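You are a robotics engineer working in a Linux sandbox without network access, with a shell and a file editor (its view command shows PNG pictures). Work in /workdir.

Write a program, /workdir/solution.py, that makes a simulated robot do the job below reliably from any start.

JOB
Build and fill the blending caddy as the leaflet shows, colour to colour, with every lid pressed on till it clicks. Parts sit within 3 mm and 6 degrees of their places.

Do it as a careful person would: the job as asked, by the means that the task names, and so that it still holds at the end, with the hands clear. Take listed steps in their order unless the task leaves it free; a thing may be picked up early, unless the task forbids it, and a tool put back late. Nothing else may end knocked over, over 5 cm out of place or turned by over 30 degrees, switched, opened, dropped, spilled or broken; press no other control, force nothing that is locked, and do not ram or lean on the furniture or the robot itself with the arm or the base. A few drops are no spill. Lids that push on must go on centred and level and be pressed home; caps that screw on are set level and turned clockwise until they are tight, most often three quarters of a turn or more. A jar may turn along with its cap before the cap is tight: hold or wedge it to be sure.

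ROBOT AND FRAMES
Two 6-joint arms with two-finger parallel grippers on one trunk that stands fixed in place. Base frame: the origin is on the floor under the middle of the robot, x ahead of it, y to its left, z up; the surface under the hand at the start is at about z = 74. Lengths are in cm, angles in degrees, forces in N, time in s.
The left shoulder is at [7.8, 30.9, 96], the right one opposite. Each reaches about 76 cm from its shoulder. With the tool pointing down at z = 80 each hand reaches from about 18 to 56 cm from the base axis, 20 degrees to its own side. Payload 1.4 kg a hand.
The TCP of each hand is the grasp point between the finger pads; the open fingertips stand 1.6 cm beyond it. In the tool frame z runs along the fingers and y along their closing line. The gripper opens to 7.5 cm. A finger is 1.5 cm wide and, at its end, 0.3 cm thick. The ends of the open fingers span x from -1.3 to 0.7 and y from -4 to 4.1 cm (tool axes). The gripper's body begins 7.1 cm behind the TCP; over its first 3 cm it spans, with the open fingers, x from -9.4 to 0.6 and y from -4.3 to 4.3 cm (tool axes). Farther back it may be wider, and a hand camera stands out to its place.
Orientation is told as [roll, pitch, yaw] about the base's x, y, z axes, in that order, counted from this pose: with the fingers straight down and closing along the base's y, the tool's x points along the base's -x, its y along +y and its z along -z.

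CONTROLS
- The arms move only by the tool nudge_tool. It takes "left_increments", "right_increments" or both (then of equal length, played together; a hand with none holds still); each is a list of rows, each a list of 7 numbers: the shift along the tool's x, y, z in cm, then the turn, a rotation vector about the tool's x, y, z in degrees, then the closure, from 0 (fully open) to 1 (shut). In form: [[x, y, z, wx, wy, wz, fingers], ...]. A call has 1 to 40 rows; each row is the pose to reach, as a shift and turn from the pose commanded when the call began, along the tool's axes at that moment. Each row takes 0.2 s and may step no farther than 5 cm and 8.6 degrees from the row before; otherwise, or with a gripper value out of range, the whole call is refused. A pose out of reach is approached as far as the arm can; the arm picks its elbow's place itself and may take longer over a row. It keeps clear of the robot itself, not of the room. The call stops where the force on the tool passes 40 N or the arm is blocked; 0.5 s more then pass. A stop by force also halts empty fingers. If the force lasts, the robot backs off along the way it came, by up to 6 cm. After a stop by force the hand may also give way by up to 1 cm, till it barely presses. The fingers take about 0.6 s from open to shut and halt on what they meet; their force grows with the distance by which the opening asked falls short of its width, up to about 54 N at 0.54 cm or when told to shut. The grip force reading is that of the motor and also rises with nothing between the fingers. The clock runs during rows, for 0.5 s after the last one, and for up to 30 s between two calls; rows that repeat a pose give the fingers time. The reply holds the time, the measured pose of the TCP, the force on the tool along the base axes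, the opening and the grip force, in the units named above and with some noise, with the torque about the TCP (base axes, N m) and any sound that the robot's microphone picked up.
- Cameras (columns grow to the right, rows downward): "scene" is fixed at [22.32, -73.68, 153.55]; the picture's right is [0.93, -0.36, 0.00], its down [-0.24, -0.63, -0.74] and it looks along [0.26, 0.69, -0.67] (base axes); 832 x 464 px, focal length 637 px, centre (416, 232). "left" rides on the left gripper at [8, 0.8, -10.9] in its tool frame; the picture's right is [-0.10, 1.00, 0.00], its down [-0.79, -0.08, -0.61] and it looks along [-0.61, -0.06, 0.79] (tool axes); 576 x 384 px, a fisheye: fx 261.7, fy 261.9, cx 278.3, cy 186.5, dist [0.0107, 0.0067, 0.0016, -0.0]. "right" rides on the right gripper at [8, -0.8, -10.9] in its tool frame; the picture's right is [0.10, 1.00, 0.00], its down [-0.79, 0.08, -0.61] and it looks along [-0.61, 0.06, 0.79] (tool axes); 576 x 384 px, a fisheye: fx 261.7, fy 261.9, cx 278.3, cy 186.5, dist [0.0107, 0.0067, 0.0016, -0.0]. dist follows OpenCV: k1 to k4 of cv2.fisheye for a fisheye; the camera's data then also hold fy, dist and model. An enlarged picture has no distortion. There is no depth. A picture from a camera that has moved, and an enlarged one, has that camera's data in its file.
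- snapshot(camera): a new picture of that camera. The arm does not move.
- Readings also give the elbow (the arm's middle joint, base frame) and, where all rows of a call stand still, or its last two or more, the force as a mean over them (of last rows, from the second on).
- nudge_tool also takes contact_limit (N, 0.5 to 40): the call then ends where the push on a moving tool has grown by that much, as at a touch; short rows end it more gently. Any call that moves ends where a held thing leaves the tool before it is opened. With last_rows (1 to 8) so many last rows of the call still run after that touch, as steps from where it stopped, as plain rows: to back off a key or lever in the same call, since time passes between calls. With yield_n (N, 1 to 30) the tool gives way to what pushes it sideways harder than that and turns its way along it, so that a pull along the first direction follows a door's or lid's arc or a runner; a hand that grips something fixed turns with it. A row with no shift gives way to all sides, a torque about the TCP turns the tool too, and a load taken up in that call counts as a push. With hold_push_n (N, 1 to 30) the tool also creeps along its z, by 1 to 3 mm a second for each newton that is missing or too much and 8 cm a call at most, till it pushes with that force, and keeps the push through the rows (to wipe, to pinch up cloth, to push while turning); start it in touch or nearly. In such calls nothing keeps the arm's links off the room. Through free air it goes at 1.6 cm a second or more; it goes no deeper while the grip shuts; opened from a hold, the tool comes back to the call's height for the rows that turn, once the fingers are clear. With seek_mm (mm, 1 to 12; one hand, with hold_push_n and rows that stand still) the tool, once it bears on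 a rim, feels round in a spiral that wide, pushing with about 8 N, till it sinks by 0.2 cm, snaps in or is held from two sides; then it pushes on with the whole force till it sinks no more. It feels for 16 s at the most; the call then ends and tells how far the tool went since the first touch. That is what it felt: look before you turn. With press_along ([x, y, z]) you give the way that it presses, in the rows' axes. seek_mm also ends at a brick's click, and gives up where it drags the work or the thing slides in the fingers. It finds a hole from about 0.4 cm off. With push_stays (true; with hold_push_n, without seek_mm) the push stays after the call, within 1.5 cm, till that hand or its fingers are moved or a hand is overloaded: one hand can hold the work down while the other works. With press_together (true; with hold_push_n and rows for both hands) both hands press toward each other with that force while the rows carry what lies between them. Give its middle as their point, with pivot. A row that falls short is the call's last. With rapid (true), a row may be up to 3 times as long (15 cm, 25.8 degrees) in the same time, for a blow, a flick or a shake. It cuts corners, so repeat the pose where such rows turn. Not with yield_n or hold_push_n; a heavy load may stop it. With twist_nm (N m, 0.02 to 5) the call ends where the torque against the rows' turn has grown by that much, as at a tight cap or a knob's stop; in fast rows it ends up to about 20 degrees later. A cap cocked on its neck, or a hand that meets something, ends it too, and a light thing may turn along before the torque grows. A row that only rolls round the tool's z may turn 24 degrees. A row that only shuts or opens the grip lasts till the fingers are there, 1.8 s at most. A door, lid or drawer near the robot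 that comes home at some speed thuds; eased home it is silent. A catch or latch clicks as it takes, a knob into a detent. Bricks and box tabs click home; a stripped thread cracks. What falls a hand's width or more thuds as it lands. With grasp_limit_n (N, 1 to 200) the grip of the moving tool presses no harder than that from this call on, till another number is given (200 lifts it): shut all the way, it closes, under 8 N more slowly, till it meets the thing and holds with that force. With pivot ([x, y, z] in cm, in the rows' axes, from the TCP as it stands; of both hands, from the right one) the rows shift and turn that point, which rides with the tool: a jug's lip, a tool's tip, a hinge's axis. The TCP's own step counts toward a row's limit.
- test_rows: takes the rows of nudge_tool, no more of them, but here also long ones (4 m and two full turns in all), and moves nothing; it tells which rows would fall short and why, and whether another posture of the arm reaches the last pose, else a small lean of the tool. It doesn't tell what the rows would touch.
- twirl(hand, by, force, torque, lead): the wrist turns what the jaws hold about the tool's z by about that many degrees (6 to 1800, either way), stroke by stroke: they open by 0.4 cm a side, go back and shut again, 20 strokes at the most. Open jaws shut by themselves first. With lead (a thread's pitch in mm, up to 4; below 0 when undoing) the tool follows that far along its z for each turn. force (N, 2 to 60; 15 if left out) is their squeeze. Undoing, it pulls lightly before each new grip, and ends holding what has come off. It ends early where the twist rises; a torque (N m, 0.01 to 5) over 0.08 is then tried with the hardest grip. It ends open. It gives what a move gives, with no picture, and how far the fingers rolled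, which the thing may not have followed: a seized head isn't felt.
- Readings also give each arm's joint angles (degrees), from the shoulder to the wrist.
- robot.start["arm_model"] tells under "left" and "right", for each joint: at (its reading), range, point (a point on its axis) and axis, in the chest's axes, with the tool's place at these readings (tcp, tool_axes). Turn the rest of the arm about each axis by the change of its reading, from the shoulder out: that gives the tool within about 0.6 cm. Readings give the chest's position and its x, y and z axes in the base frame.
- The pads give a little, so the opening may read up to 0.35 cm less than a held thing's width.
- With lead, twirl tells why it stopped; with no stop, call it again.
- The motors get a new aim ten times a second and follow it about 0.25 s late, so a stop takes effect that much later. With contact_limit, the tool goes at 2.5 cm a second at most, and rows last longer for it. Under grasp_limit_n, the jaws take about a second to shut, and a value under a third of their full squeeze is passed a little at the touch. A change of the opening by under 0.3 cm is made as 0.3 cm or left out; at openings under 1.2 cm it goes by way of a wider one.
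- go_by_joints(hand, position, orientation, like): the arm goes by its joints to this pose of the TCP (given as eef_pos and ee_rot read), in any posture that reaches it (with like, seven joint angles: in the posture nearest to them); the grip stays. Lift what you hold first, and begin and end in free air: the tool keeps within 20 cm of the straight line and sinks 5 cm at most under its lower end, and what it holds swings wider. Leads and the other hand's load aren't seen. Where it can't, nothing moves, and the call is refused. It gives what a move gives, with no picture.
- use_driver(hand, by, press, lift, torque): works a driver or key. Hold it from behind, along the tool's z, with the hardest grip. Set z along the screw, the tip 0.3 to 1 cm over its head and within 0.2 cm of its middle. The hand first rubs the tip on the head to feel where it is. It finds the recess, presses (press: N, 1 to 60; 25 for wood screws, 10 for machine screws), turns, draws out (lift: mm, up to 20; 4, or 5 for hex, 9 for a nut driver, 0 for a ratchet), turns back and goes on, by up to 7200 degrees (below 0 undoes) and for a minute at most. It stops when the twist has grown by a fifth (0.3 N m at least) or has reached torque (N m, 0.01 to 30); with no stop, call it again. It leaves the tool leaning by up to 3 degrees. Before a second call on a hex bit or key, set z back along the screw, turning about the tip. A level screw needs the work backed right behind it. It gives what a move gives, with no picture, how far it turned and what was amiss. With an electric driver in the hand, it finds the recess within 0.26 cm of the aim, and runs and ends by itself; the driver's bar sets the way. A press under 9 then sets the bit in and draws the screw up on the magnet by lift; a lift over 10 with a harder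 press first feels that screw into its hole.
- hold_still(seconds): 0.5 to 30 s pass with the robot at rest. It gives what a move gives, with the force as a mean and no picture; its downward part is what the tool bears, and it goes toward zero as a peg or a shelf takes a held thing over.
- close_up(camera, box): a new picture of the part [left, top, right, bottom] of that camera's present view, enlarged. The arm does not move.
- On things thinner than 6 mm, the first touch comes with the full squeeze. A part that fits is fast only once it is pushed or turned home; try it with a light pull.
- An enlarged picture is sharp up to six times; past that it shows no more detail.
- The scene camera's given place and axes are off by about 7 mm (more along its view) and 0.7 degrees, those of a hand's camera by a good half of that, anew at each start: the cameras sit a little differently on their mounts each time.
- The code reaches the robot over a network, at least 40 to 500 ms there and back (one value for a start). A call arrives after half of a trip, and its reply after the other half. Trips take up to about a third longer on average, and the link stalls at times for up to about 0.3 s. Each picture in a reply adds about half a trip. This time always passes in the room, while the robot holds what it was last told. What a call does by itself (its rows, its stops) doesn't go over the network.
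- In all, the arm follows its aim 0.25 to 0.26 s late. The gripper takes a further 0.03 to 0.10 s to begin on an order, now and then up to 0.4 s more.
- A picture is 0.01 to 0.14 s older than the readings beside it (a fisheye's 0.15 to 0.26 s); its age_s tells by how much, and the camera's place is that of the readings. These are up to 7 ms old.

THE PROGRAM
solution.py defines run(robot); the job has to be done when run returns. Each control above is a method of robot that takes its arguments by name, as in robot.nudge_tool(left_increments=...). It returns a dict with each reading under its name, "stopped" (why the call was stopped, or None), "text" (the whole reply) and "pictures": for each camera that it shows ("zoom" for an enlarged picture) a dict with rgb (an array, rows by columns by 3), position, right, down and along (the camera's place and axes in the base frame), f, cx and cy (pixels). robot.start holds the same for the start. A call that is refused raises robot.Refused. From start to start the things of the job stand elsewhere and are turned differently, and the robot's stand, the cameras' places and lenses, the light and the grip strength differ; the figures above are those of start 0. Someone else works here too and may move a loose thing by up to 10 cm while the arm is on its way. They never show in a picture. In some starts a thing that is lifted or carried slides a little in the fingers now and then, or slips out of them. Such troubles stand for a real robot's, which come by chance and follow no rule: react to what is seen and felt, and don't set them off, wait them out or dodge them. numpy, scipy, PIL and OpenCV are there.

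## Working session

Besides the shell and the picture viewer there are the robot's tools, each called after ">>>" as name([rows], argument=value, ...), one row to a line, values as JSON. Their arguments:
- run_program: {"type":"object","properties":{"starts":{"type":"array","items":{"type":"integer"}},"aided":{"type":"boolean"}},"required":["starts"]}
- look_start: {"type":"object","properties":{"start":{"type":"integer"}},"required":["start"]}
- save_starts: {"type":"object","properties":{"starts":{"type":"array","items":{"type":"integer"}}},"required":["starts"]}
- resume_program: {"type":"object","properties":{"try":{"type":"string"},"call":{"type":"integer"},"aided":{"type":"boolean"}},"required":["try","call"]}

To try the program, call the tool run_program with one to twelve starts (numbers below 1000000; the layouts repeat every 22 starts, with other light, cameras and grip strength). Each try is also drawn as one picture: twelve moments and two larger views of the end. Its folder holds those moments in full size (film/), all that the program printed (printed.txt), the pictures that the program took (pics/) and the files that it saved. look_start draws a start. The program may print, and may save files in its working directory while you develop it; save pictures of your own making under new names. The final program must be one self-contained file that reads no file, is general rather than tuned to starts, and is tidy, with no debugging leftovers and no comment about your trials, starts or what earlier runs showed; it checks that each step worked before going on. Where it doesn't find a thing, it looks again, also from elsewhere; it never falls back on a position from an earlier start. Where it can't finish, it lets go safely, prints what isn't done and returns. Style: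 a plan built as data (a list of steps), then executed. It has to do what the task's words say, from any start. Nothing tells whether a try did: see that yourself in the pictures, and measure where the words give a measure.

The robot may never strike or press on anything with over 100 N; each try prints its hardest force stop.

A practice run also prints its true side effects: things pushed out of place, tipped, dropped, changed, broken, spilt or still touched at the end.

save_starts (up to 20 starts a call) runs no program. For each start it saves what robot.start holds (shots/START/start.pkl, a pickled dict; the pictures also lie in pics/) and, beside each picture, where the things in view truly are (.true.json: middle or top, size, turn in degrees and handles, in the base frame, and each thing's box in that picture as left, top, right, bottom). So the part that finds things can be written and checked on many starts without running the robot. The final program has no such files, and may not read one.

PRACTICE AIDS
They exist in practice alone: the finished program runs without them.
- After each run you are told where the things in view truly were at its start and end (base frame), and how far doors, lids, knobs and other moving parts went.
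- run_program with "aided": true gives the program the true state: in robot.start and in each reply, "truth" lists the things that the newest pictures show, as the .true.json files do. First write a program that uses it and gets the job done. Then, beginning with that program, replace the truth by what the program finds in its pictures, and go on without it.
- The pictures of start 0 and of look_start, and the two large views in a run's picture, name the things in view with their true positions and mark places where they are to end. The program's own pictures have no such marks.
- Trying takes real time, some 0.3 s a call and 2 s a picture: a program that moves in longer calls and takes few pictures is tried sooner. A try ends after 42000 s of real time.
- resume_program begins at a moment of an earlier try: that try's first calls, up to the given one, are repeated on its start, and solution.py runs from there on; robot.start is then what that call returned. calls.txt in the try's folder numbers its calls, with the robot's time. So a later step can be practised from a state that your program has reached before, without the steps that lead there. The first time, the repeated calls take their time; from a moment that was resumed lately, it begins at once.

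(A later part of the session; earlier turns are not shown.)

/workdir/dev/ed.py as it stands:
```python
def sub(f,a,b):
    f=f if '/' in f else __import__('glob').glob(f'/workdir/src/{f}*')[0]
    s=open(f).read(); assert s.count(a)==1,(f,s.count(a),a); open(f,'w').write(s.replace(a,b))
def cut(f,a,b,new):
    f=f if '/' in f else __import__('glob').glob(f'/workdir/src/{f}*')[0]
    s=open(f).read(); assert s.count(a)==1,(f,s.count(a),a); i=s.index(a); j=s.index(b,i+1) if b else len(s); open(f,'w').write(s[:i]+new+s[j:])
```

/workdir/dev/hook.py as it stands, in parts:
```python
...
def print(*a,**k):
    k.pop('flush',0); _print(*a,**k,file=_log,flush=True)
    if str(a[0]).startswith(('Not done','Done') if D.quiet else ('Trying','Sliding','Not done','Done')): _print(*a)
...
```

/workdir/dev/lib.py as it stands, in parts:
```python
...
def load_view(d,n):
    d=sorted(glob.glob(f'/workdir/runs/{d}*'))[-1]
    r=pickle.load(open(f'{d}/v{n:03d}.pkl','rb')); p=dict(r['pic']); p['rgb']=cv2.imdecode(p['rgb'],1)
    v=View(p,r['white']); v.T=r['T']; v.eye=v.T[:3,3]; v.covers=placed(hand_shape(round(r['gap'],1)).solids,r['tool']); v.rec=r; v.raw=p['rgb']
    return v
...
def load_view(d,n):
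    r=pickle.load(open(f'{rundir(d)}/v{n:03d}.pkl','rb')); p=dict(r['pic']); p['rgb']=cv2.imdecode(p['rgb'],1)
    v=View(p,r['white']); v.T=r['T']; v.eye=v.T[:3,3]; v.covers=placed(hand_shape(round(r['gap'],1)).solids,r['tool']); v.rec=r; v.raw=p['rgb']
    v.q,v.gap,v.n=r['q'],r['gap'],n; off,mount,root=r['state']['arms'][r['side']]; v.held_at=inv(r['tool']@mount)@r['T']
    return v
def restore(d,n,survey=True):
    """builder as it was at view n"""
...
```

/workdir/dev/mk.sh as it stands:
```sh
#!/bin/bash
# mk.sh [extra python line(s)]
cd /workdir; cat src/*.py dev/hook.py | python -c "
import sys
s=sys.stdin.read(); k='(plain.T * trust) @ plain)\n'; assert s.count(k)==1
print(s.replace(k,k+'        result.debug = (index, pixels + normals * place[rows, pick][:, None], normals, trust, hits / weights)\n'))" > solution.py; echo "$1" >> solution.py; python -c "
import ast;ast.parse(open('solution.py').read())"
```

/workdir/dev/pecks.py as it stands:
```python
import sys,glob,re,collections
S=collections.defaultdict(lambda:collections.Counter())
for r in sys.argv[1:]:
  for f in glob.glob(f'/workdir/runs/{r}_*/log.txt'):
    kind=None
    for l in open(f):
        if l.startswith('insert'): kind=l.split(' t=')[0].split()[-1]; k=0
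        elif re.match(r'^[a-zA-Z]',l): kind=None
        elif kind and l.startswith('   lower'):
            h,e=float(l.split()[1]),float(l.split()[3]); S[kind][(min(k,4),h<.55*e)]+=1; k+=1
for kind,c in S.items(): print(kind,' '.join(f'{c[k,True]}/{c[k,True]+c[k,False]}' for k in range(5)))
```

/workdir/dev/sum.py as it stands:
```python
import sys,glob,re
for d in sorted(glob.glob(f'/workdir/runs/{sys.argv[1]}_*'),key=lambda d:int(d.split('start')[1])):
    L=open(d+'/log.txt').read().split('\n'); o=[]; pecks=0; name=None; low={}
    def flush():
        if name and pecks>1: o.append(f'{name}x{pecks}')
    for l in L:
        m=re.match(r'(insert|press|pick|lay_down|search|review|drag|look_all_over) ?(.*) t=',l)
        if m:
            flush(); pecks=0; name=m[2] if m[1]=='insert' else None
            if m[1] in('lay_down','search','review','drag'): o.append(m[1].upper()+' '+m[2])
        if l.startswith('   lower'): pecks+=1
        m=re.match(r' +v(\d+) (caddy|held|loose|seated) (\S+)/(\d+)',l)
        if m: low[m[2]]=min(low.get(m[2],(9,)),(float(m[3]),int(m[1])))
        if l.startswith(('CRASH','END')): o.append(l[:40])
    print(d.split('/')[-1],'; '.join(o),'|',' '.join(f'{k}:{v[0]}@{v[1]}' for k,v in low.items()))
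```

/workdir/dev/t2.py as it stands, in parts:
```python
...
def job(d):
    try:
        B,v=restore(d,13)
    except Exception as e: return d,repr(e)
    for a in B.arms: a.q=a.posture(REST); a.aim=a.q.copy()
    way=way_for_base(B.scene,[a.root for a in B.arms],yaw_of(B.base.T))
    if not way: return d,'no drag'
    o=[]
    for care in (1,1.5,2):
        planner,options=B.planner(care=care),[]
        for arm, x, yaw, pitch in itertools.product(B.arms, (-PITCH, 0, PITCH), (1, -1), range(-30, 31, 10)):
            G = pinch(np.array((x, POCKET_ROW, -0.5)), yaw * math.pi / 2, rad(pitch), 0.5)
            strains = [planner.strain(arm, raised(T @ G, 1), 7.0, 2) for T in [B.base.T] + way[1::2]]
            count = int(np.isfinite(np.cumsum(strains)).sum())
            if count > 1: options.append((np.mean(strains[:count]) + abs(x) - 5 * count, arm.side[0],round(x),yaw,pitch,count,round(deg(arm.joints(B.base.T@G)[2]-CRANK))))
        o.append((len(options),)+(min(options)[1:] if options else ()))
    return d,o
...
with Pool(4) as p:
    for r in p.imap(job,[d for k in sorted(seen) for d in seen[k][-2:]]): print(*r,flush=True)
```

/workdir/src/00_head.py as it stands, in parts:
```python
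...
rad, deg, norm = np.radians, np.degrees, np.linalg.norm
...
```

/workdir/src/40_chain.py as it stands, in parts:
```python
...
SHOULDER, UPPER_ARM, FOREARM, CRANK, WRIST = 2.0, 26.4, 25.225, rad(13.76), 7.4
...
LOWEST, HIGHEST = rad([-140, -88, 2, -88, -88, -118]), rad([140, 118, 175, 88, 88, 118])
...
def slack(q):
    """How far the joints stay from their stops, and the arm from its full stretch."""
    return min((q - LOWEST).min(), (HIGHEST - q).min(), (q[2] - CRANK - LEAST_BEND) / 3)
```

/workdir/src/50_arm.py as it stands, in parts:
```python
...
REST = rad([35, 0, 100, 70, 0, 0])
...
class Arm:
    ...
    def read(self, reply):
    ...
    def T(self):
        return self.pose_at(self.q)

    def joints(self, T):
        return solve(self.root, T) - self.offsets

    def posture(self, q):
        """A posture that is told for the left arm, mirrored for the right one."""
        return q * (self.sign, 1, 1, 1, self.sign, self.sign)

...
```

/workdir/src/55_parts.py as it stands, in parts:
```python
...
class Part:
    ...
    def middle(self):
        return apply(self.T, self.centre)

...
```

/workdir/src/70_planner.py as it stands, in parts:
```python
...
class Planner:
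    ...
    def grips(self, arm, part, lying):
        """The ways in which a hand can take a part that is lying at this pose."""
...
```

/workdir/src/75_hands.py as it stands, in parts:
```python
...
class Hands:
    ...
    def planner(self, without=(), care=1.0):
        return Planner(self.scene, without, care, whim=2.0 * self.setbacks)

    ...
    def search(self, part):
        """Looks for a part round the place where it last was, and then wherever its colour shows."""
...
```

```bash
cd /workdir/dev; python - <<'E'
s=open('t2.py').read()
s=s.replace("        B,v=restore(d,13)\n","        n=next(n for n in range(13,40) if load_view(d,n).rec['state']['base'] is not None); B,v=restore(d,n)\n")
open('t2.py','w').write(s)
E
OMP_NUM_THREADS=1 timeout 570 python t2.py
```

```text
023_start0 [(14, 'l', -4, 1, -10, 7, 38), (14, 'l', -4, 1, -10, 7, 38), (12, 'l', -4, 1, -10, 6, 38)]
025_start22 [(14, 'l', -4, 1, -10, 7, 38), (14, 'l', -4, 1, -10, 7, 38), (12, 'l', -4, 1, -10, 6, 38)]
023_start1 [(17, 'l', 0, 1, 0, 7, 56), (16, 'l', 0, 1, 0, 7, 56), (15, 'l', 0, 1, 0, 7, 56)]
024_start1 [(17, 'l', 0, 1, 0, 7, 56), (16, 'l', 0, 1, 0, 7, 56), (15, 'l', 0, 1, 0, 7, 56)]
023_start2 [(15, 'l', 0, 1, -10, 7, 48), (12, 'l', 0, 1, -10, 7, 48), (11, 'l', 0, 1, -10, 7, 48)]
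024_start2 [(15, 'l', 0, 1, -10, 7, 48), (12, 'l', 0, 1, -10, 7, 48), (11, 'l', 0, 1, -10, 7, 48)]
027_start47 [(19, 'l', 0, -1, 0, 7, 23), (16, 'r', 0, -1, -30, 7, 34), (16, 'r', 0, -1, -30, 7, 34)]
028_start47 [(16, 'r', 0, -1, -30, 7, 35), (16, 'r', 0, -1, -30, 7, 35), (16, 'r', 0, -1, -30, 7, 35)]
023_start4 [(17, 'r', 0, 1, -10, 7, 46), (16, 'r', 4, 1, 0, 7, 39), (16, 'r', 4, 1, 0, 7, 39)]
025_start26 [(17, 'r', 0, 1, -10, 7, 46), (16, 'r', 0, 1, -10, 7, 46), (15, 'r', 4, 1, 0, 7, 39)]
023_start5 [(27, 'l', 0, 1, 0, 7, 85), (24, 'l', 0, 1, 0, 7, 85), (21, 'l', 0, 1, 0, 7, 85)]
024_start5 [(28, 'l', 0, 1, 0, 7, 85), (26, 'l', 0, 1, 0, 7, 85), (24, 'l', 0, 1, 0, 7, 85)]
020_start6 [(16, 'l', 0, 1, 0, 7, 48), (16, 'l', 0, 1, 0, 7, 48), (15, 'l', 0, 1, 0, 7, 48)]
024_start6 [(16, 'l', 0, 1, 0, 7, 49), (16, 'l', 0, 1, 0, 7, 49), (16, 'l', 0, 1, 0, 7, 49)]
023_start7 [(20, 'l', 0, 1, 0, 7, 51), (19, 'l', 0, 1, 0, 7, 51), (19, 'l', 4, 1, 0, 7, 39)]
025_start29 [(20, 'l', 0, 1, 0, 7, 51), (19, 'l', 0, 1, 0, 7, 51), (19, 'l', 4, 1, 0, 7, 39)]
023_start8 [(41, 'r', 0, -1, 0, 7, 57), (38, 'r', 0, -1, 0, 7, 57), (36, 'r', 0, -1, 0, 7, 57)]
025_start30 [(41, 'l', 0, 1, 0, 7, 50), (37, 'l', 0, 1, 0, 7, 50), (36, 'l', 0, 1, 0, 7, 50)]
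020_start9 [(20, 'l', 0, 1, -20, 7, 43), (17, 'l', 0, 1, -20, 7, 43), (17, 'l', 0, 1, -20, 7, 43)]
024_start9 [(20, 'l', 0, 1, -20, 7, 42), (18, 'l', 0, 1, -20, 7, 42), (17, 'l', 0, 1, -20, 7, 42)]
023_start10 [(20, 'l', 0, 1, 0, 7, 23), (18, 'l', -4, 1, 0, 7, 34), (18, 'l', -4, 1, 0, 7, 34)]
025_start32 [(18, 'l', -4, 1, 0, 7, 33), (18, 'l', -4, 1, 0, 7, 33), (17, 'l', -4, 1, 0, 7, 33)]
023_start11 [(17, 'l', 0, 1, 0, 7, 51), (17, 'l', 0, 1, 0, 7, 51), (16, 'l', -4, 1, 10, 7, 41)]
025_start33 [(17, 'l', 0, 1, 0, 7, 51), (17, 'l', 0, 1, 0, 7, 51), (15, 'l', -4, 1, 10, 7, 41)]
021_start12 [(23, 'r', 0, -1, 0, 7, 40), (21, 'r', 0, -1, 0, 7, 40), (19, 'r', 0, -1, 0, 7, 40)]
024_start12 [(22, 'r', 0, -1, 0, 7, 40), (21, 'r', 0, -1, 0, 7, 40), (19, 'r', 0, -1, 0, 7, 40)]
021_start13 [(28, 'l', 0, -1, 0, 7, 70), (26, 'l', 0, -1, 0, 7, 70), (26, 'l', 0, -1, 0, 7, 70)]
024_start13 [(28, 'l', 0, -1, 0, 7, 70), (27, 'l', 0, -1, 0, 7, 70), (26, 'l', 0, -1, 0, 7, 70)]
021_start14 [(19, 'l', 0, 1, 0, 7, 70), (19, 'l', 0, 1, 0, 7, 70), (18, 'l', 0, 1, 0, 7, 70)]
025_start36 [(19, 'l', 0, 1, 0, 7, 71), (19, 'l', 0, 1, 0, 7, 71), (18, 'l', 0, 1, 0, 7, 71)]
025_start37 [(21, 'l', 0, 1, 0, 7, 47), (20, 'l', 0, 1, 0, 7, 47), (19, 'l', 0, 1, 0, 7, 47)]
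027_start18 [(10, 'l', 0, 1, -10, 7, 50), (10, 'l', -4, 1, 0, 7, 31), (10, 'l', -4, 1, 0, 7, 31)]
```

```bash
cd /workdir/dev; python - <<'E'
from ed import *
sub('80','''            if count > 1:
''','''            if count > 1 and slack(arm.joints(self.base.T @ G)) > rad(5):
''')
s=open('t2.py').read().replace("for care in (1,1.5,2):","for care in (1,):").replace("if count > 1:","if count > 1 and slack(arm.joints(B.base.T@G))>rad(5):").replace("seen[k][-2:]","seen[k][-1:]")
open('t2.py','w').write(s)
E
cat > t3.py <<'E'
import lib
from lib import *
import os
from multiprocessing import Pool
new=lib.slack
def old(q): return min((q - LOWEST).min(), (HIGHEST - q).min(), (q[2] - CRANK) / 4)
def job(d):
    n=next(n for n in range(13,40) if load_view(d,n).rec['state']['base'] is not None); B,v=restore(d,n)
    for a in B.arms: a.q=a.posture(REST); a.aim=a.q.copy()
    o=[]
    for p in B.scene.parts.values():
        if p.local is None or p.carrier is not None: continue
        if min(norm(p.middle[:2]-a.root[:2]) for a in B.arms)<45: continue
        r=[]
        for f in (old,new):
            lib.slack=f
            G=sorted((g for a in B.arms for g in B.planner([p]).grips(a,p,p.T)),key=cost_of)
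            r.append((len(G),round(G[0].cost,1),round(deg(G[0].arm.joints(p.T@G[0].G)[2]-CRANK))) if G else None)
        if r[1] is None or r[1][1]>8 or r[1][2]<32: o.append((p.name,*r))
    return d,o
ds=[d.split('/')[-1] for d in sorted(glob.glob('/workdir/runs/02[0-578]_*')) if os.path.exists(d+'/v013.pkl')]
seen={}
for d in ds: seen.setdefault(int(d.split('start')[1])%22,[]).append(d)
with Pool(2) as p:
    for r in p.imap(job,[d for k in sorted(seen) for d in seen[k][-1:]]): print(*r,flush=True)
E
(OMP_NUM_THREADS=1 timeout 250 python t2.py; OMP_NUM_THREADS=1 timeout 320 python t3.py) 2>&1 | sed 's/np.float64//g'
```

```text
025_start22 [(14, 'l', -4, 1, -10, 7, 38)]
024_start1 [(15, 'l', 0, 1, 0, 7, 56)]
024_start2 [(13, 'l', 0, 1, -10, 7, 48)]
028_start47 [(16, 'r', 0, -1, -30, 7, 35)]
025_start26 [(17, 'r', 0, 1, -10, 7, 46)]
024_start5 [(28, 'l', 0, 1, 0, 7, 85)]
024_start6 [(16, 'l', 0, 1, 0, 7, 49)]
025_start29 [(20, 'l', 0, 1, 0, 7, 51)]
025_start30 [(39, 'l', 0, 1, 0, 7, 50)]
024_start9 [(20, 'l', 0, 1, -20, 7, 42)]
025_start32 [(18, 'l', -4, 1, 0, 7, 33)]
025_start33 [(17, 'l', 0, 1, 0, 7, 51)]
024_start12 [(22, 'r', 0, -1, 0, 7, 40)]
024_start13 [(28, 'l', 0, -1, 0, 7, 70)]
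025_start36 [(19, 'l', 0, 1, 0, 7, 71)]
025_start37 [(20, 'l', 0, 1, 0, 7, 47)]
027_start18 [(10, 'l', 0, 1, -10, 7, 50)]
025_start22 []
024_start1 []
024_start2 []
028_start47 []
```

```bash
cd /workdir/dev; sed -i 's/for k in sorted(seen) for/for k in sorted(seen)[4:] for/' t3.py; (OMP_NUM_THREADS=1 nohup python t3.py > t3.out 2>&1 &); cd ..; dev/mk.sh "D.quiet=False"; md5sum solution.py
```

```text
5f7a1c4aa51bbe7e8ff22718afa0877e  solution.py
```

>>> run_program(starts=[18,19,45,16,47,17], aided=true)

```text
start 18: the program ran to its end; ended at 1307 s after 792 calls; force stops 0; side effects: none; picture: runs/029_start18/film.png
truly, at the start (base frame, cm): caddy base middle [54.8, 12.6, 75.0], turned -91.0 degrees; pink ink cube middle [48.0, 37.3, 75.9], turned -86.0 degrees; pink mini blender middle [57.3, -22.3, 80.0], turned -97.0 degrees; orange ink cube middle [53.2, 48.9, 75.9], turned -108.0 degrees; orange mini blender middle [59.0, -8.7, 80.0], turned -97.0 degrees; yellow ink cube middle [56.0, 43.3, 75.9], turned -88.0 degrees; yellow mini blender middle [56.7, -26.9, 80.0], turned -97.0 degrees; teal ink cube middle [35.0, 28.5, 75.6], turned 90.0 degrees; teal mini blender middle [58.4, -13.2, 80.0], turned -97.0 degrees; purple ink cube middle [48.0, 43.3, 75.9], turned -83.0 degrees; purple mini blender middle [57.9, -17.8, 80.0], turned -97.0 degrees; wooden upright middle [49.7, -10.7, 79.3], turned -97.0 degrees; wooden upright middle [48.2, -22.6, 79.3], turned -97.0 degrees; tool rail middle [40.7, -15.6, 76.2], turned -97.0 degrees; pink lid middle [60.7, 29.1, 75.1], turned -1.0 degrees; orange lid middle [48.0, 31.3, 75.4], turned -87.0 degrees
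truly, at the end (base frame, cm): caddy base middle [34.2, 11.8, 75.0], turned -86.0 degrees; pink ink cube middle [30.7, 20.0, 76.4], turned -86.0 degrees; pink mini blender middle [37.0, 20.6, 81.8], turned -33.0 degrees; orange ink cube middle [30.9, 15.8, 76.4], turned -176.0 degrees; orange mini blender middle [37.2, 16.4, 81.8], turned -78.0 degrees; yellow ink cube middle [31.2, 11.7, 76.4], turned -86.0 degrees; yellow mini blender middle [37.6, 12.3, 81.8], turned -40.0 degrees; teal ink cube middle [31.5, 7.4, 76.4], turned 4.0 degrees; teal mini blender middle [37.8, 8.0, 81.8], turned -55.0 degrees; purple ink cube middle [31.9, 3.2, 76.4], turned -176.0 degrees; purple mini blender middle [38.1, 3.7, 81.8], turned -70.0 degrees; wooden upright middle [38.3, 0.9, 79.1], turned -86.0 degrees; wooden upright middle [36.7, 23.2, 79.1], turned -86.0 degrees; tool rail middle [37.5, 12.1, 82.8], turned -86.0 degrees; pink lid middle [30.7, 20.0, 77.4], turned -85.0 degrees; orange lid middle [30.9, 15.8, 77.4], turned -86.0 degrees
Done: the caddy is built and filled.

start 19: the program ran to its end; ended at 1399 s after 773 calls; force stops 0; side effects: none; picture: runs/029_start19/film.png
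truly, at the start (base frame, cm): caddy base middle [43.1, 2.0, 75.0], turned -98.0 degrees; pink ink cube middle [35.7, 27.4, 75.9], turned 59.0 degrees; pink mini blender middle [46.2, -34.9, 80.0], turned -102.0 degrees; orange ink cube middle [22.8, 33.0, 75.0], turned -53.0 degrees; orange mini blender middle [49.1, -21.4, 80.0], turned -102.0 degrees; yellow ink cube middle [51.2, 35.0, 75.6], turned -94.0 degrees; yellow mini blender middle [45.2, -39.4, 80.0], turned -102.0 degrees; teal ink cube middle [38.7, 42.6, 75.9], turned -98.0 degrees; teal mini blender middle [48.1, -25.9, 80.0], turned -102.0 degrees; purple ink cube middle [35.8, 36.6, 75.9], turned 49.0 degrees; purple mini blender middle [47.1, -30.4, 80.0], turned -102.0 degrees; wooden upright middle [39.6, -22.6, 79.3], turned -102.0 degrees; wooden upright middle [37.1, -34.4, 79.3], turned -102.0 degrees; tool rail middle [30.2, -26.8, 76.2], turned -102.0 degrees; pink lid middle [49.4, 19.8, 75.4], turned 144.0 degrees; orange lid middle [31.8, 42.5, 75.4], turned -139.0 degrees
truly, at the end (base frame, cm): caddy base middle [30.8, 0.7, 75.0], turned -86.0 degrees; pink ink cube middle [27.2, 8.9, 76.4], turned 4.0 degrees; pink mini blender middle [33.6, 9.3, 81.8], turned -46.0 degrees; orange ink cube middle [27.5, 4.7, 76.4], turned 4.0 degrees; orange mini blender middle [33.7, 5.2, 81.8], turned -92.0 degrees; yellow ink cube middle [28.0, 0.5, 76.4], turned -176.0 degrees; yellow mini blender middle [34.2, 1.1, 81.8], turned -55.0 degrees; teal ink cube middle [28.3, -3.7, 76.4], turned -176.0 degrees; teal mini blender middle [34.5, -3.1, 81.8], turned -69.0 degrees; purple ink cube middle [28.6, -7.9, 76.4], turned -86.0 degrees; purple mini blender middle [34.8, -7.3, 81.8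], turned -69.0 degrees; wooden upright middle [34.9, -10.2, 79.1], turned -86.0 degrees; wooden upright middle [33.3, 12.1, 79.1], turned -86.0 degrees; tool rail middle [34.1, 1.0, 82.8], turned -86.0 degrees; pink lid middle [27.2, 8.9, 77.4], turned 4.0 degrees; orange lid middle [27.5, 4.7, 77.4], turned 94.0 degrees
Done: the caddy is built and filled.

start 45: the program ran to its end; ended at 1611 s after 920 calls; force stops 0; side effects: none; picture: runs/029_start45/film.png
truly, at the start (base frame, cm): caddy base middle [50.0, 13.2, 75.0], turned -160.0 degrees; pink ink cube middle [46.7, 37.0, 75.9], turned 12.0 degrees; pink mini blender middle [57.5, -19.5, 80.0], turned -99.0 degrees; orange ink cube middle [50.0, 43.6, 75.9], turned -133.0 degrees; orange mini blender middle [59.7, -5.9, 80.0], turned -99.0 degrees; yellow ink cube middle [60.9, 42.1, 75.9], turned -110.0 degrees; yellow mini blender middle [56.7, -24.1, 80.0], turned -99.0 degrees; teal ink cube middle [41.8, 30.7, 75.9], turned -14.0 degrees; teal mini blender middle [59.0, -10.4, 80.0], turned -99.0 degrees; purple ink cube middle [39.7, 39.6, 75.9], turned -75.0 degrees; purple mini blender middle [58.2, -15.0, 80.0], turned -99.0 degrees; wooden upright middle [50.3, -7.6, 79.3], turned -99.0 degrees; wooden upright middle [48.4, -19.4, 79.3], turned -99.0 degrees; tool rail middle [41.2, -12.1, 76.2], turned -99.0 degrees; pink lid middle [56.7, 31.0, 75.4], turned -97.0 degrees; orange lid middle [58.7, 47.8, 75.4], turned 96.0 degrees
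truly, at the end (base frame, cm): caddy base middle [38.7, 9.0, 75.0], turned -178.0 degrees; pink ink cube middle [47.0, 12.2, 76.4], turned 2.0 degrees; pink mini blender middle [47.4, 6.2, 81.8], turned -59.0 degrees; orange ink cube middle [42.9, 12.1, 76.4], turned -178.0 degrees; orange mini blender middle [43.2, 6.1, 81.8], turned -74.0 degrees; yellow ink cube middle [38.6, 11.9, 76.4], turned -88.0 degrees; yellow mini blender middle [39.0, 5.9, 81.8], turned -52.0 degrees; teal ink cube middle [34.4, 11.8, 76.4], turned 2.0 degrees; teal mini blender middle [34.7, 5.8, 81.8], turned -67.0 degrees; purple ink cube middle [30.3, 11.6, 76.4], turned -88.0 degrees; purple mini blender middle [30.6, 5.5, 81.8], turned -75.0 degrees; wooden upright middle [27.7, 5.4, 79.1], turned 2.0 degrees; wooden upright middle [50.1, 6.2, 79.1], turned -178.0 degrees; tool rail middle [38.9, 5.8, 82.8], turned -178.0 degrees; pink lid middle [47.0, 12.2, 77.4], turned -88.0 degrees; orange lid middle [42.9, 12.1, 77.4], turned 92.0 degrees
Trying to lay the rail on the uprights: the rail sits awry.
Trying to lay the rail on the uprights: the rail sits awry.
Done: the caddy is built and filled.

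start 16: the program ran to its end; ended at 1370 s after 806 calls; force stops 0; side effects: none; picture: runs/029_start16/film.png
truly, at the start (base frame, cm): caddy base middle [50.9, 5.5, 75.0], turned 38.0 degrees; pink ink cube middle [59.3, 32.4, 75.9], turned -48.0 degrees; pink mini blender middle [56.9, -31.5, 80.0], turned -106.0 degrees; orange ink cube middle [36.2, 40.1, 75.7], turned 133.0 degrees; orange mini blender middle [60.6, -18.2, 80.0], turned -106.0 degrees; yellow ink cube middle [57.5, 38.8, 75.9], turned -82.0 degrees; yellow mini blender middle [55.7, -35.9, 80.0], turned -106.0 degrees; teal ink cube middle [50.1, 32.2, 75.9], turned -4.0 degrees; teal mini blender middle [59.4, -22.6, 80.0], turned -106.0 degrees; purple ink cube middle [42.2, 36.6, 75.9], turned -174.0 degrees; purple mini blender middle [58.1, -27.1, 80.0], turned -106.0 degrees; wooden upright middle [51.1, -18.9, 79.3], turned -106.0 degrees; wooden upright middle [47.9, -30.4, 79.3], turned -106.0 degrees; tool rail middle [41.5, -22.4, 76.2], turned -106.0 degrees; pink lid middle [58.7, 26.8, 75.4], turned -89.0 degrees; orange lid middle [50.7, 26.1, 75.4], turned -81.0 degrees
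truly, at the end (base frame, cm): caddy base middle [37.9, 2.2, 75.0], turned 56.0 degrees; pink ink cube middle [35.6, -6.4, 76.4], turned -124.0 degrees; pink mini blender middle [30.6, -2.8, 81.8], turned -43.0 degrees; orange ink cube middle [38.0, -3.0, 76.4], turned 146.0 degrees; orange mini blender middle [32.8, 0.7, 81.8], turned -81.0 degrees; yellow ink cube middle [40.3, 0.5, 76.4], turned -124.0 degrees; yellow mini blender middle [35.2, 4.2, 81.8], turned -50.0 degrees; teal mini blender middle [37.4, 7.6, 81.8], turned -59.0 degrees; purple ink cube middle [45.1, 7.6, 76.4], turned 146.0 degrees; purple mini blender middle [39.9, 11.1, 81.8], turned -65.0 degrees; wooden upright middle [28.9, -5.2, 79.1], turned -124.0 degrees; wooden upright middle [41.4, 13.3, 79.1], turned -124.0 degrees; tool rail middle [35.2, 4.1, 82.8], turned -124.0 degrees; pink lid middle [35.6, -6.4, 77.4], turned -124.0 degrees; orange lid middle [38.0, -3.0, 77.4], turned -124.0 degrees; yellow lid middle [40.3, 0.5, 77.4], turned 145.0 degrees
Done: the caddy is built and filled.

start 47: the program ran to its end; ended at 1488 s after 782 calls; force stops 0; side effects: none; picture: runs/029_start47/film.png
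truly, at the start (base frame, cm): caddy base middle [50.3, 6.2, 75.0], turned 158.0 degrees; pink ink cube middle [43.2, 32.1, 75.9], turned -63.0 degrees; pink mini blender middle [55.0, -29.9, 80.0], turned -103.0 degrees; orange ink cube middle [41.0, 40.7, 75.9], turned -110.0 degrees; orange mini blender middle [58.1, -16.5, 80.0], turned -103.0 degrees; yellow ink cube middle [51.4, 47.1, 75.9], turned -3.0 degrees; yellow mini blender middle [53.9, -34.4, 80.0], turned -103.0 degrees; teal ink cube middle [50.6, 29.3, 75.9], turned 155.0 degrees; teal mini blender middle [57.0, -21.0, 80.0], turned -103.0 degrees; purple ink cube middle [54.8, 39.1, 75.9], turned -21.0 degrees; purple mini blender middle [56.0, -25.5, 80.0], turned -103.0 degrees; wooden upright middle [48.6, -17.6, 79.3], turned -103.0 degrees; wooden upright middle [45.9, -29.3, 79.3], turned -103.0 degrees; tool rail middle [39.1, -21.6, 76.2], turned -103.0 degrees; pink lid middle [35.8, 31.7, 75.4], turned 151.0 degrees; orange lid middle [50.3, 23.5, 75.4], turned 79.0 degrees
truly, at the end (base frame, cm): caddy base middle [40.1, 5.6, 75.0], turned 144.0 degrees; pink ink cube middle [48.7, 3.0, 76.4], turned -126.0 degrees; pink mini blender middle [45.1, -1.9, 81.8], turned -29.0 degrees; orange ink cube middle [45.3, 5.4, 76.4], turned -126.0 degrees; orange mini blender middle [41.6, 0.6, 81.8], turned -75.0 degrees; yellow ink cube middle [41.8, 7.9, 76.4], turned -36.0 degrees; yellow mini blender middle [38.2, 3.0, 81.8], turned -45.0 degrees; teal mini blender middle [34.9, 5.4, 81.8], turned -61.0 degrees; purple ink cube middle [35.0, 12.8, 76.4], turned -36.0 degrees; purple mini blender middle [31.5, 7.9, 81.8], turned -53.0 degrees; wooden upright middle [47.2, -3.7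, 79.1], turned -36.0 degrees; wooden upright middle [29.1, 9.5, 79.1], turned -36.0 degrees; tool rail middle [38.2, 3.0, 82.8], turned 144.0 degrees; pink lid middle [48.7, 3.0, 77.4], turned 54.0 degrees; orange lid middle [45.3, 5.4, 77.4], turned 54.0 degrees; yellow lid middle [41.8, 7.9, 77.4], turned -36.0 degrees
Done: the caddy is built and filled.

start 17: the program ran to its end; ended at 1697 s after 821 calls; force stops 0; side effects: none; picture: runs/029_start17/film.png
truly, at the start (base frame, cm): caddy base middle [50.7, 10.6, 75.0], turned -159.0 degrees; pink ink cube middle [39.1, 26.6, 75.9], turned -6.0 degrees; pink mini blender middle [57.2, -29.5, 80.0], turned -98.0 degrees; orange ink cube middle [33.6, 41.5, 75.0], turned 109.0 degrees; orange mini blender middle [59.3, -15.8, 80.0], turned -98.0 degrees; yellow ink cube middle [61.1, 37.2, 75.7], turned -60.0 degrees; yellow mini blender middle [56.5, -34.0, 80.0], turned -98.0 degrees; teal ink cube middle [37.8, 32.3, 75.9], turned 92.0 degrees; teal mini blender middle [58.6, -20.4, 80.0], turned -98.0 degrees; purple ink cube middle [50.7, 38.3, 75.9], turned -81.0 degrees; purple mini blender middle [57.9, -24.9, 80.0], turned -98.0 degrees; wooden upright middle [49.9, -17.7, 79.3], turned -98.0 degrees; wooden upright middle [48.1, -29.5, 79.3], turned -98.0 degrees; tool rail middle [40.8, -22.4, 76.2], turned -98.0 degrees; pink lid middle [58.9, 25.1, 75.4], turned 54.0 degrees; orange lid middle [36.3, 48.2, 75.1], turned -43.0 degrees
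truly, at the end (base frame, cm): caddy base middle [38.8, 0.6, 75.0], turned -179.0 degrees; pink ink cube middle [47.1, 3.7, 76.4], turned 1.0 degrees; pink mini blender middle [47.3, -2.2, 81.8], turned -74.0 degrees; orange ink cube middle [42.9, 3.7, 76.4], turned 92.0 degrees; orange mini blender middle [43.0, -2.4, 81.8], turned -96.0 degrees; yellow ink cube middle [38.7, 3.5, 76.4], turned -89.0 degrees; yellow mini blender middle [39.0, -2.5, 81.8], turned -58.0 degrees; teal ink cube middle [34.5, 3.4, 76.4], turned 2.0 degrees; teal mini blender middle [34.7, -2.8, 81.8], turned -68.0 degrees; purple ink cube middle [30.3, 3.3, 76.4], turned -179.0 degrees; purple mini blender middle [30.5, -2.7, 81.8], turned -67.0 degrees; wooden upright middle [50.0, -2.3, 79.1], turned -179.0 degrees; wooden upright middle [27.6, -2.9, 79.1], turned 1.0 degrees; tool rail middle [38.9, -2.6, 82.8], turned -179.0 degrees; pink lid middle [47.1, 3.7, 77.4], turned 91.0 degrees; orange lid middle [42.9, 3.7, 77.4], turned -178.0 degrees
Trying to lay the rail on the uprights: the rail sits awry.
Done: the caddy is built and filled.
```

```bash
cd /workdir; cat dev/t3.out | sed 's/np.float64//g'; python dev/sum.py 029; python dev/pecks.py 029; for s in 45 17; do echo == $s; awk '/^insert rail/{p=1} /^pick pink blender/{p=0} p' runs/029_start$s/log.txt | cut -c1-170; done
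```

```text
025_start26 []
024_start5 []
024_start6 []
025_start29 []
025_start30 []
024_start9 []
025_start32 []
025_start33 []
024_start12 []
024_start13 []
025_start36 []
025_start37 []
027_start18 []
029_start16 DRAG ; pink cubex2; first uprightx2; END t=1370 real=1995 cpu=137 | caddy:0.74@77 loose:0.77@105 held:0.77@115 seated:0.75@110
029_start17 DRAG ; END t=1696 real=2308 cpu=148 | caddy:0.67@96 loose:0.8@115 held:0.85@124 seated:0.77@138
029_start18 DRAG ; END t=1307 real=1911 cpu=147 | caddy:0.66@135 loose:0.76@113 held:0.77@108 seated:0.74@136
029_start19 DRAG ; END t=1399 real=2042 cpu=197 | caddy:0.73@122 loose:0.71@125 held:0.89@129 seated:0.73@124
029_start45 DRAG ; yellow cubex2; teal cubex2; first uprightx2; END t=1610 real=2306 cpu=145 | caddy:0.64@97 loose:0.76@128 held:0.78@78 seated:0.75@151
029_start47 DRAG ; yellow cubex2; REVIEW first upright; END t=1488 real=2097 cpu=164 | caddy:0.62@90 loose:0.76@104 held:0.87@87 seated:0.75@115
cube 26/30 4/4 0/0 0/0 0/0
lid 30/30 0/0 0/0 0/0 0/0
upright 10/12 2/2 0/0 0/0 0/0
rail 9/9 0/0 0/0 0/0 0/0
blender 30/30 0/0 0/0 0/0 0/0
== 45
insert rail t=1020 real=1455 cpu=77
    v106 caddy 0.82/244 [-0.0 0.8 -0.7|-0.7 -0.1 -0.3]
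    v107 held 0.95/280 [-1.5 -0.4 0.5|0.1 0.0 -0.0]
    v107 caddy 0.85/259 [0.0 0.0 -0.2|-0.0 0.1 0.0]
   line [-0.7 2.9 31.8|-0.8 -0.3 0.9]  TRUE [-0.74  3.05 31.  ] yaw 1 tilt 1
    v108 held 0.95/277 [-0.3 -0.2 0.1|-0.1 -0.0 -0.0]
    v108 caddy 0.84/256 [1.1 -0.3 1.7|0.0 0.1 -0.0]
   line [0.5 0.2 13.9|0.1 0.2 -0.2]  TRUE [ 1.15 -0.02 14.  ] yaw 0 tilt 1
   lower 0.35 of 1.20 [1.6 0.2 3.5|-0.0 -0.4 0.1] F [-1.4 -2.1  5.5]
    v109 caddy 0.85/287 [-0.9 0.8 -0.6|0.0 0.0 0.1]
   v109 seated 0.96/315 [0.3 0.9 6.5|-0.1 3.4 0.1]  TRUE [-0.88 -0.95  6.  ] yaw 0 tilt 3
Trying to lay the rail on the uprights: the rail sits awry.
pick rail t=1062 real=1516 cpu=78
   grip set 1.6 cpu 0.8 left pitch -6 width 4.19 open 5.6 cost 1.4 at [37.96  5.57 83.25] tilt 4
    v110 loose 0.99/331 [-2.7 -1.3 1.9|-0.4 0.5 0.2]
    v111 held 0.89/207 [0.7 -0.2 0.7|-0.2 -0.6 -0.2]
insert rail t=1093 real=1547 cpu=80
    v112 caddy 0.87/266 [-2.4 -3.7 1.3|-0.8 -0.1 0.0]
    v113 held 0.89/205 [-0.2 0.0 -0.2|-0.3 -0.1 -0.1]
    v113 caddy 0.90/275 [0.1 -0.0 0.1|-0.1 0.0 0.0]
   line [-2.0 -3.6 25.9|-1.3 -0.7 -0.3]  TRUE [-1.95 -2.91 25.  ] yaw 0 tilt 1
    v114 held 0.93/206 [0.4 0.5 -0.6|-0.2 0.4 0.1]
    v114 caddy 0.88/272 [-0.1 -0.2 -0.1|-0.2 -0.0 0.0]
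   line [0.8 -0.3 16.4|-0.5 -0.2 -0.1]  TRUE [ 1.15 -0.02 16.  ] yaw 0 tilt 1
   lower 0.49 of 1.20 [-1.1 0.7 4.9|-0.0 0.4 0.1] F [-1.8  1.5  6.8]
    v115 caddy 0.87/283 [0.2 1.0 0.2|-0.1 0.0 0.1]
   v115 seated 0.97/307 [-1.5 -0.8 6.1|-0.3 -2.0 -0.0]  TRUE [2.19 0.94 6.  ] yaw 0 tilt 3
Trying to lay the rail on the uprights: the rail sits awry.
pick rail t=1126 real=1605 cpu=81
   grip set 3.0 cpu 0.9 left pitch 3 width 4.19 open 5.1 cost 1.3 at [37.56  5.24 83.42] tilt 2
    v116 loose 0.98/337 [0.3 -1.6 -0.0|0.5 -0.6 -0.1]
    v117 held 0.96/248 [-1.2 0.0 -0.5|-0.2 -0.2 0.1]
insert rail t=1144 real=1627 cpu=82
    v118 caddy 0.81/254 [1.3 0.0 -2.3|0.1 -0.1 -0.1]
    v119 held 0.96/246 [0.0 0.0 -0.1|-0.1 0.0 -0.0]
    v119 caddy 0.85/276 [0.1 0.0 0.1|-0.1 0.0 0.0]
   line [-0.6 1.5 32.9|-0.2 0.5 0.4]  TRUE [ 0.19  1.01 32.  ] yaw 0 tilt 1
    v120 held 0.97/250 [0.3 -0.2 -0.3|-0.3 -0.2 0.0]
    v120 caddy 0.85/267 [0.2 -0.6 0.6|-0.0 -0.1 -0.0]
   line [-1.3 0.5 16.9|-0.1 0.3 -0.2]  TRUE [-0.85  0.05 16.  ] yaw 0 tilt 1
   lower -0.03 of 1.20 [-1.1 -0.1 -0.3|0.2 0.4 -0.1] F [0.3 0.1 6. ]
    v121 caddy 0.86/281 [0.1 0.0 0.4|-0.0 0.0 0.0]
   v121 seated 0.99/325 [-0.4 0.3 1.0|0.3 0.6 -0.0]  TRUE [ 0.15  0.01 -0.  ] yaw 0 tilt 0
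== 17
insert rail t=1149 real=1535 cpu=84
    v99 caddy 0.82/252 [-3.1 0.0 -0.4|-0.3 -0.1 0.2]
    v100 held 0.96/300 [0.8 1.3 0.2|-0.2 -0.1 -0.0]
    v100 caddy 0.86/271 [-0.0 0.1 -0.1|0.0 -0.0 -0.0]
   line [-3.7 -2.0 29.6|-1.0 0.1 0.5]  TRUE [-4.48 -2.92 30.  ] yaw 1 tilt 1
    v101 held 0.95/300 [0.4 0.1 0.1|-0.1 -0.1 -0.0]
    v101 caddy 0.84/264 [-0.6 0.1 0.3|0.0 -0.0 0.0]
   line [0.5 -0.6 16.7|0.2 0.1 0.0]  TRUE [ 0.56 -1.   17.  ] yaw 1 tilt 0
   lower 0.53 of 1.20 [-0.4 -0.5 5.3|0.1 0.1 -0.0] F [0.9 1.2 9.2]
    v102 caddy 0.85/294 [1.3 -0.3 1.0|0.0 -0.0 -0.2]
   v102 seated 0.94/326 [0.1 0.9 5.9|0.4 -3.0 0.5]  TRUE [ 0.54 -2.    6.  ] yaw 1 tilt 3
Trying to lay the rail on the uprights: the rail sits awry.
pick rail t=1194 real=1611 cpu=85
   grip set 0.9 cpu 0.8 right pitch 12 width 4.19 open 5.6 cost 1.0 at [39.42 -2.26 82.97] tilt 3
    v103 loose 0.97/333 [-1.2 0.8 0.1|-0.7 -0.1 0.1]
    v104 held 0.93/299 [0.6 0.3 1.6|0.2 0.0 -0.0]
insert rail t=1213 real=1633 cpu=86
    v105 caddy 0.80/233 [0.2 -0.8 -1.2|0.1 0.2 -0.0]
    v106 held 0.97/313 [-0.2 0.3 0.2|0.1 0.0 -0.1]
    v106 caddy 0.84/244 [0.1 0.0 0.1|0.0 0.0 0.0]
   line [-0.7 -1.8 32.3|0.5 0.9 -0.2]  TRUE [-1.46 -1.97 33.  ] yaw 1 tilt 1
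    v107 held 0.97/310 [0.1 -0.3 -0.2|0.0 -0.1 0.0]
    v107 caddy 0.81/239 [-0.5 0.4 0.1|0.0 -0.0 0.1]
   line [-0.2 0.5 16.2|0.1 -0.4 -0.1]  TRUE [-0.42  0.01 17.  ] yaw 1 tilt 1
   lower -0.09 of 1.20 [1.7 0.1 -0.9|-0.2 -0.3 -0.1] F [-2.2 -1.7  5. ]
    v108 caddy 0.84/298 [0.8 -0.2 0.5|0.0 -0.2 -0.1]
   v108 seated 0.97/317 [-0.7 0.1 0.0|-0.0 -0.1 0.0]  TRUE [ 0.56 -1.   -0.  ] yaw 1 tilt 0
```

```bash
cd /workdir; cat src/55_parts.py; grep -h "seated" runs/029_*/log.txt | wc -l
```

```text
# ---------------------------------------------------------------- the parts

# The base's origin is the middle of its top; that of every other part is the middle of its foot.
MAT, BASE_TOP = TABLE + 0.9, TABLE + 2.0
PITCH, POCKET_ROW, SLOT_ROW, SLOT_X = 4.2, -2.9, 3.3, 11.2
POCKET_DEPTH, SLOT_DEPTH, CUBE_BODY, SHOULDER_HEIGHT, HANDLE = 0.6, 1.3, 1.4, 7.6, 5.37
COLUMNS = {colour: (k - 2) * PITCH for k, colour in enumerate(COLOURS)}


def base_shape():
    shape = Shape(0.3)
    shape.block((0, 0, -1), (25.2, 13, 2), "any", foot=False, weight=0.3)
    for colour in sorted(COLUMNS, key=lambda colour: abs(COLUMNS[colour])):
        label = (COLUMNS[colour], -5.54, 0.03)
        shape.patch((COLUMNS[colour], POCKET_ROW, 0), (3.43, 3.43), "dark")
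        shape.patch(label, (3, 1.2), colour)
        shape.tints.append((colour, corners((3, 1.2, 0.06), label)))
    for x in (-SLOT_X, SLOT_X):
        shape.patch((x, SLOT_ROW, 0), (1.085, 4.485), "dark")
    return shape.done()


def cube_shape(colour):
    shape = Shape(0.14)
    shape.block((0, 0, 0.7), (3.3, 3.3, 1.4), colour, radius=0.16)
    shape.block((0, 0, 1.5), (2.71, 2.71, 0.6), "dark", radius=0.085, foot=False)
    shape.seam((0, 0, 1.4), (2.71, 2.71), "dark")
    shape.block((0, 0, 1.89), (2.39, 2.39, 0.38), colour, radius=0.06, foot=False)
    shape.seam((0, 0, 1.8), (2.39, 2.39), colour)
    return shape.done(colour)


def lid_shape(colour):
    shape = Shape(0.14)
    shape.block((0, 0, 0.55), (3.3, 3.3, 1.1), colour, radius=0.07)
    shape.disc((0, 0, 1.125), 1.054, "light")
    shape.disc((0, 0, 1.125), 0.742, "light", sign=-1)
    return shape.done(colour)


def upright_shape():
    shape = Shape(0.18)
    shape.block((0, 0, 3.8), (0.98, 4.39, 7.6), "wood")
    shape.block((0, 0, 8.2), (0.98, 1.98, 1.2), "wood", foot=False)
    return shape.done("wood")


def rail_shape():
    shape = Shape(0.25)
    shape.block((0, 0, 0.5), (24.8, 4.19, 1.0), "wood")
    for face, z in ((Z, 1), (-Z, 0)):
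        for x in COLUMNS.values():
            shape.disc((x, 0, z), 0.845, "any", face)
        for x in (-SLOT_X, SLOT_X):
            shape.patch((x, 0, z), (1.15, 2.1), "any", face)
    return shape.done("wood")


def blender_shape(colour):
    shape = Shape(0.14)
    shape.drum(6.9, 7.5, 1.26, colour, (Z,))
    shape.drum(HANDLE, 6.9, 1.3, "wood", (-Z,))
    for point, along, out in shape.around(Z * 6.9, 1.26):
        shape.add(point, along, out, -Z, PAINT, colour)
    for point, along, out in shape.around(Z * 0.02, 0.36):
        shape.add(point, along, -Z, out, CORNER, "dark")
    for low, high in (((1.0, 0.7), (2.3, 0.68)), ((2.3, 0.68), (3.6, 0.6)), ((3.6, 0.6), (4.4, 0.66))):
        shape.flank(low, high, "dark")
    shape.column(0.6, HANDLE, 0.59)
    shape.column(0, 0.6, 0.36)
    return shape.done(colour)


@dataclass(frozen=True)
class Pinch:
    """A place to grip a part: the middle of the stretch that is gripped, and the line along which the fingers close."""
    middle: np.ndarray
    across: np.ndarray
    width: float
    bite: float
    cost: float = 0.0


@dataclass(frozen=True, eq=False)
class Kind:
    """How a sort of part is handled."""
    turns: int      # the number of ways round that it fits
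    entry: float    # the height above its place at which it first meets the caddy
    foot: float     # the height of its foot where it is laid out
    pinches: list
    squeeze: float  # newtons
    rests: tuple    # for each way that it can be put on the table: its turn from upright, in degrees about x and y


def flatwise(height):
    """Pinches of top and foot, for a part that stands on its edge."""
    return [Pinch(np.array((0, 1.2, height / 2)), across, height, 0.9, 10) for across in (Z, -Z)]


ANY_FACE = ((0, 0), (0, 90), (0, 180))
BOARD_PINCHES = [Pinch(Z * height, across, width, 2.0, 6.4 - height) for height in (6.4, 3.8, 1.3)
                 for across, width in ((X, 0.98), (Y, 4.39))]
CUBE = Kind(4, POCKET_DEPTH, MAT, [Pinch(Z * 1.0, Y, 3.3, 0.8), *flatwise(2.05)], 25, ANY_FACE)
LID = Kind(4, 0.68, MAT, [Pinch(Z * 0.67, Y, 3.3, 0.9), *flatwise(1.1)], 25, ANY_FACE)
UPRIGHT = Kind(2, SLOT_DEPTH, MAT, BOARD_PINCHES, 35, ((0, 0), (0, 90), (90, 0)))
RAIL = Kind(2, 1.2, MAT + 0.8, [Pinch(Z * 0.5, Y, 4.19, 1.2), *flatwise(1.0)], 45, ((0, 0), (45, 0), (90, 0)))
BLENDER = Kind(16, HANDLE, MAT + 1.4, [Pinch(Z * 6.55, Y, 2.6, 1.6), Pinch(Z * 1.8, Y, 1.35, 1.2, 4.5)], 20,
               ((0, 82), (0, 55), (0, 180)))


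@dataclass(eq=False)
class Part:
    """A part, its seat in the base's frame, what bears it there, and where it is: loose, in a hand or on the base."""
    name: str
    kind: Kind
    shape: Shape
    seat: np.ndarray
    support: str = ""
    local: np.ndarray = None
    carrier: object = None
    last: np.ndarray = None  # where it was when it went missing
    regrips: int = 0         # how often it has been laid down on its way
    fast: bool = False       # it has been seen to sit in its place, and a lid has clicked
    fumbles: list = field(default_factory=list)  # poses of the tool at which a hand did not get hold of it

    @property
    def T(self):
        return self.local if self.carrier is None else self.carrier.T @ self.local

    def put(self, T, carrier=None):
        self.local, self.carrier = T if carrier is None else inv(carrier.T) @ T, carrier

    def lose(self):
        self.last, self.fast = self.middle, False
        self.put(None)

    @property
    def centre(self):
        return self.shape.vertices[0].mean(0)

    @property
    def middle(self):
        return apply(self.T, self.centre)

    def surroundings(self, margin):
        """The corners of a box that is larger than the part by a margin."""
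        low, high = self.shape.points.min(0), self.shape.points.max(0)
        return apply(self.T, corners(high - low + 2 * margin * np.array((1, 1, 0.3)), (low + high) / 2))

    def touches(self, points, T):
        """Which points are in or right beside the part when it is at T."""
        return np.min([outside(points, solid) for solid in placed(self.shape.solids, T)], axis=0) < 0.25

    def resting(self, R):
        """Its pose when turned by R, with its middle over the origin and its lowest point level with it."""
        T = pose(R) @ shift(-self.centre)
        return raised(T, -apply(T, self.shape.points)[:, 2].min())

    def rests(self):
        return [self.resting(rot(rad((*angles, 0)))) for angles in self.kind.rests]


def kit():
    """The parts that go on the base."""
    rail_height = SHOULDER_HEIGHT - SLOT_DEPTH
    for colour, x in COLUMNS.items():
        yield Part(f"{colour} cube", CUBE, cube_shape(colour), shift((x, POCKET_ROW, -POCKET_DEPTH)))
    for colour, x in COLUMNS.items():
        yield Part(f"{colour} lid", LID, lid_shape(colour), shift((x, POCKET_ROW, CUBE_BODY - POCKET_DEPTH)),
                   f"{colour} cube")
    for name, x in (("first upright", -SLOT_X), ("second upright", SLOT_X)):
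        yield Part(name, UPRIGHT, upright_shape(), shift((x, SLOT_ROW, -SLOT_DEPTH)))
    yield Part("rail", RAIL, rail_shape(), shift((0, SLOT_ROW, rail_height)))
    for colour, x in COLUMNS.items():
        yield Part(f"{colour} blender", BLENDER, blender_shape(colour), shift((x, SLOT_ROW, rail_height + 1 - HANDLE)),
                   "rail")


142
```

```bash
cd /workdir; python - <<'E'
import glob,re,collections,numpy as np
S=collections.defaultdict(list)
for f in glob.glob('runs/02[1-9]_*/log.txt'):
    kind=None;h=None
    for l in open(f):
        if l.startswith('insert'): kind=l.split(' t=')[0].split()[-1]; h=None
        elif re.match(r'^[a-zA-Z]',l): kind=None
        elif kind and l.startswith('   lower'): h=float(l.split()[1]); F=l.split('F')[-1].strip()
        elif kind and ' seated ' in l and h is not None:
            m=re.search(r'\[(.*?)\|(.*?)\]',l); d=[float(x) for x in m[1].split()]; a=[float(x) for x in m[2].split()]
            bad=np.hypot(*d[:2])>2.8 or d[2]>3.2+(kind=='lid') or np.linalg.norm(a)>5
            S[kind].append((h,bad,f.split('/')[1],l.strip()[:110])); kind=None
for k,v in S.items():
    ok=np.array([x[0] for x in v if not x[1]]); print(k,len(v),'ok pct',np.percentile(ok,[0,5,50,90,95,99,100]).round(2))
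    for x in v:
        if x[1]: print('   BAD',x[0],x[2],x[3])
print(sorted(round(x[0],2) for x in S['rail'] if not x[1]))
print(sorted(round(x[0],2) for x in S['blender'] if not x[1])[-40:])
E
```

```text
cube 210 ok pct [-0.31 -0.17 -0.03  0.04  0.1   0.21  0.29]
lid 202 ok pct [-0.26 -0.1   0.03  0.09  0.1   0.16  0.32]
upright 79 ok pct [-0.4  -0.36 -0.18 -0.01  0.03  0.12  0.24]
   BAD -0.87 023_start10 v152 seated 0.45/50 [-0.8 -2.8 0.0|-7.8 0.1 0.3]  TRUE [-2.16 -7.    5.  ] yaw 0 tilt 22
rail 41 ok pct [-0.91 -0.38 -0.14  0.03  0.05  0.39  0.55]
   BAD 0.53 029_start17 v102 seated 0.94/326 [0.1 0.9 5.9|0.4 -3.0 0.5]  TRUE [ 0.54 -2.    6.  ] yaw 1 tilt 3
   BAD 0.49 024_start9 v121 seated 0.88/280 [0.0 0.8 4.6|0.1 -2.8 0.1]  TRUE [ 3.12 -1.09  6.  ] yaw 0 tilt 3
   BAD 0.22 021_start12 v128 seated 0.95/334 [0.5 -0.3 3.3|1.1 -2.2 0.2]  TRUE [ 0.78 -0.45  6.  ] yaw 0 tilt 3
   BAD 0.53 025_start30 v134 seated 0.99/321 [2.3 1.0 7.1|-1.5 3.1 0.0]  TRUE [-2.03 -0.17  6.  ] yaw 0 tilt 3
   BAD 0.35 029_start45 v109 seated 0.96/315 [0.3 0.9 6.5|-0.1 3.4 0.1]  TRUE [-0.88 -0.95  6.  ] yaw 0 tilt 3
   BAD 0.49 029_start45 v115 seated 0.97/307 [-1.5 -0.8 6.1|-0.3 -2.0 -0.0]  TRUE [2.19 0.94 6.  ] yaw 0 tilt 3
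blender 197 ok pct [-1.04 -0.85 -0.02  0.13  0.24  1.53  2.45]
   BAD -0.83 023_start7 v607 seated 0.16/27 [5.7 -9.9 -1.4|-4.4 -2.4 -0.0]  TRUE [ -6.18  44.51 -50.8 ] yaw -41 tilt 113
   BAD 0.21 023_start8 v143 seated 0.86/103 [-2.8 -1.5 2.9|-0.2 0.5 -0.0]  TRUE [ 1.89 -0.58  1.2 ] yaw 8 tilt 0
   BAD -1.0 023_start2 v436 seated 0.46/82 [-3.2 -4.9 -7.5|1.0 2.3 -0.0]  TRUE [ -6.36   0.78 -19.8 ] yaw 9 tilt 8
   BAD -0.87 023_start2 v444 seated 0.43/78 [-5.8 -0.7 -5.8|1.1 3.7 -0.0]  TRUE [ -7.51  -2.17 -19.8 ] yaw 30 tilt 9
   BAD -0.84 023_start2 v601 seated 0.23/35 [5.5 -10.5 3.8|-8.9 -3.0 -0.0]  TRUE [-39.84  -9.88 -45.8 ] yaw 39 tilt 82
[-0.91, -0.43, -0.36, -0.34, -0.33, -0.31, -0.29, -0.26, -0.25, -0.24, -0.23, -0.21, -0.18, -0.16, -0.15, -0.14, -0.14, -0.14, -0.13, -0.12, -0.09, -0.08, -0.07, -0.05, -0.04, -0.04, -0.03, -0.02, -0.02, -0.02, 0.02, 0.03, 0.04, 0.07, 0.55]
[0.07, 0.07, 0.07, 0.07, 0.07, 0.07, 0.07, 0.07, 0.07, 0.08, 0.08, 0.08, 0.08, 0.08, 0.1, 0.11, 0.11, 0.12, 0.12, 0.13, 0.13, 0.14, 0.14, 0.16, 0.16, 0.18, 0.19, 0.19, 0.22, 0.22, 0.27, 0.27, 0.33, 0.36, 0.44, 0.77, 0.93, 1.52, 1.62, 2.45]
```

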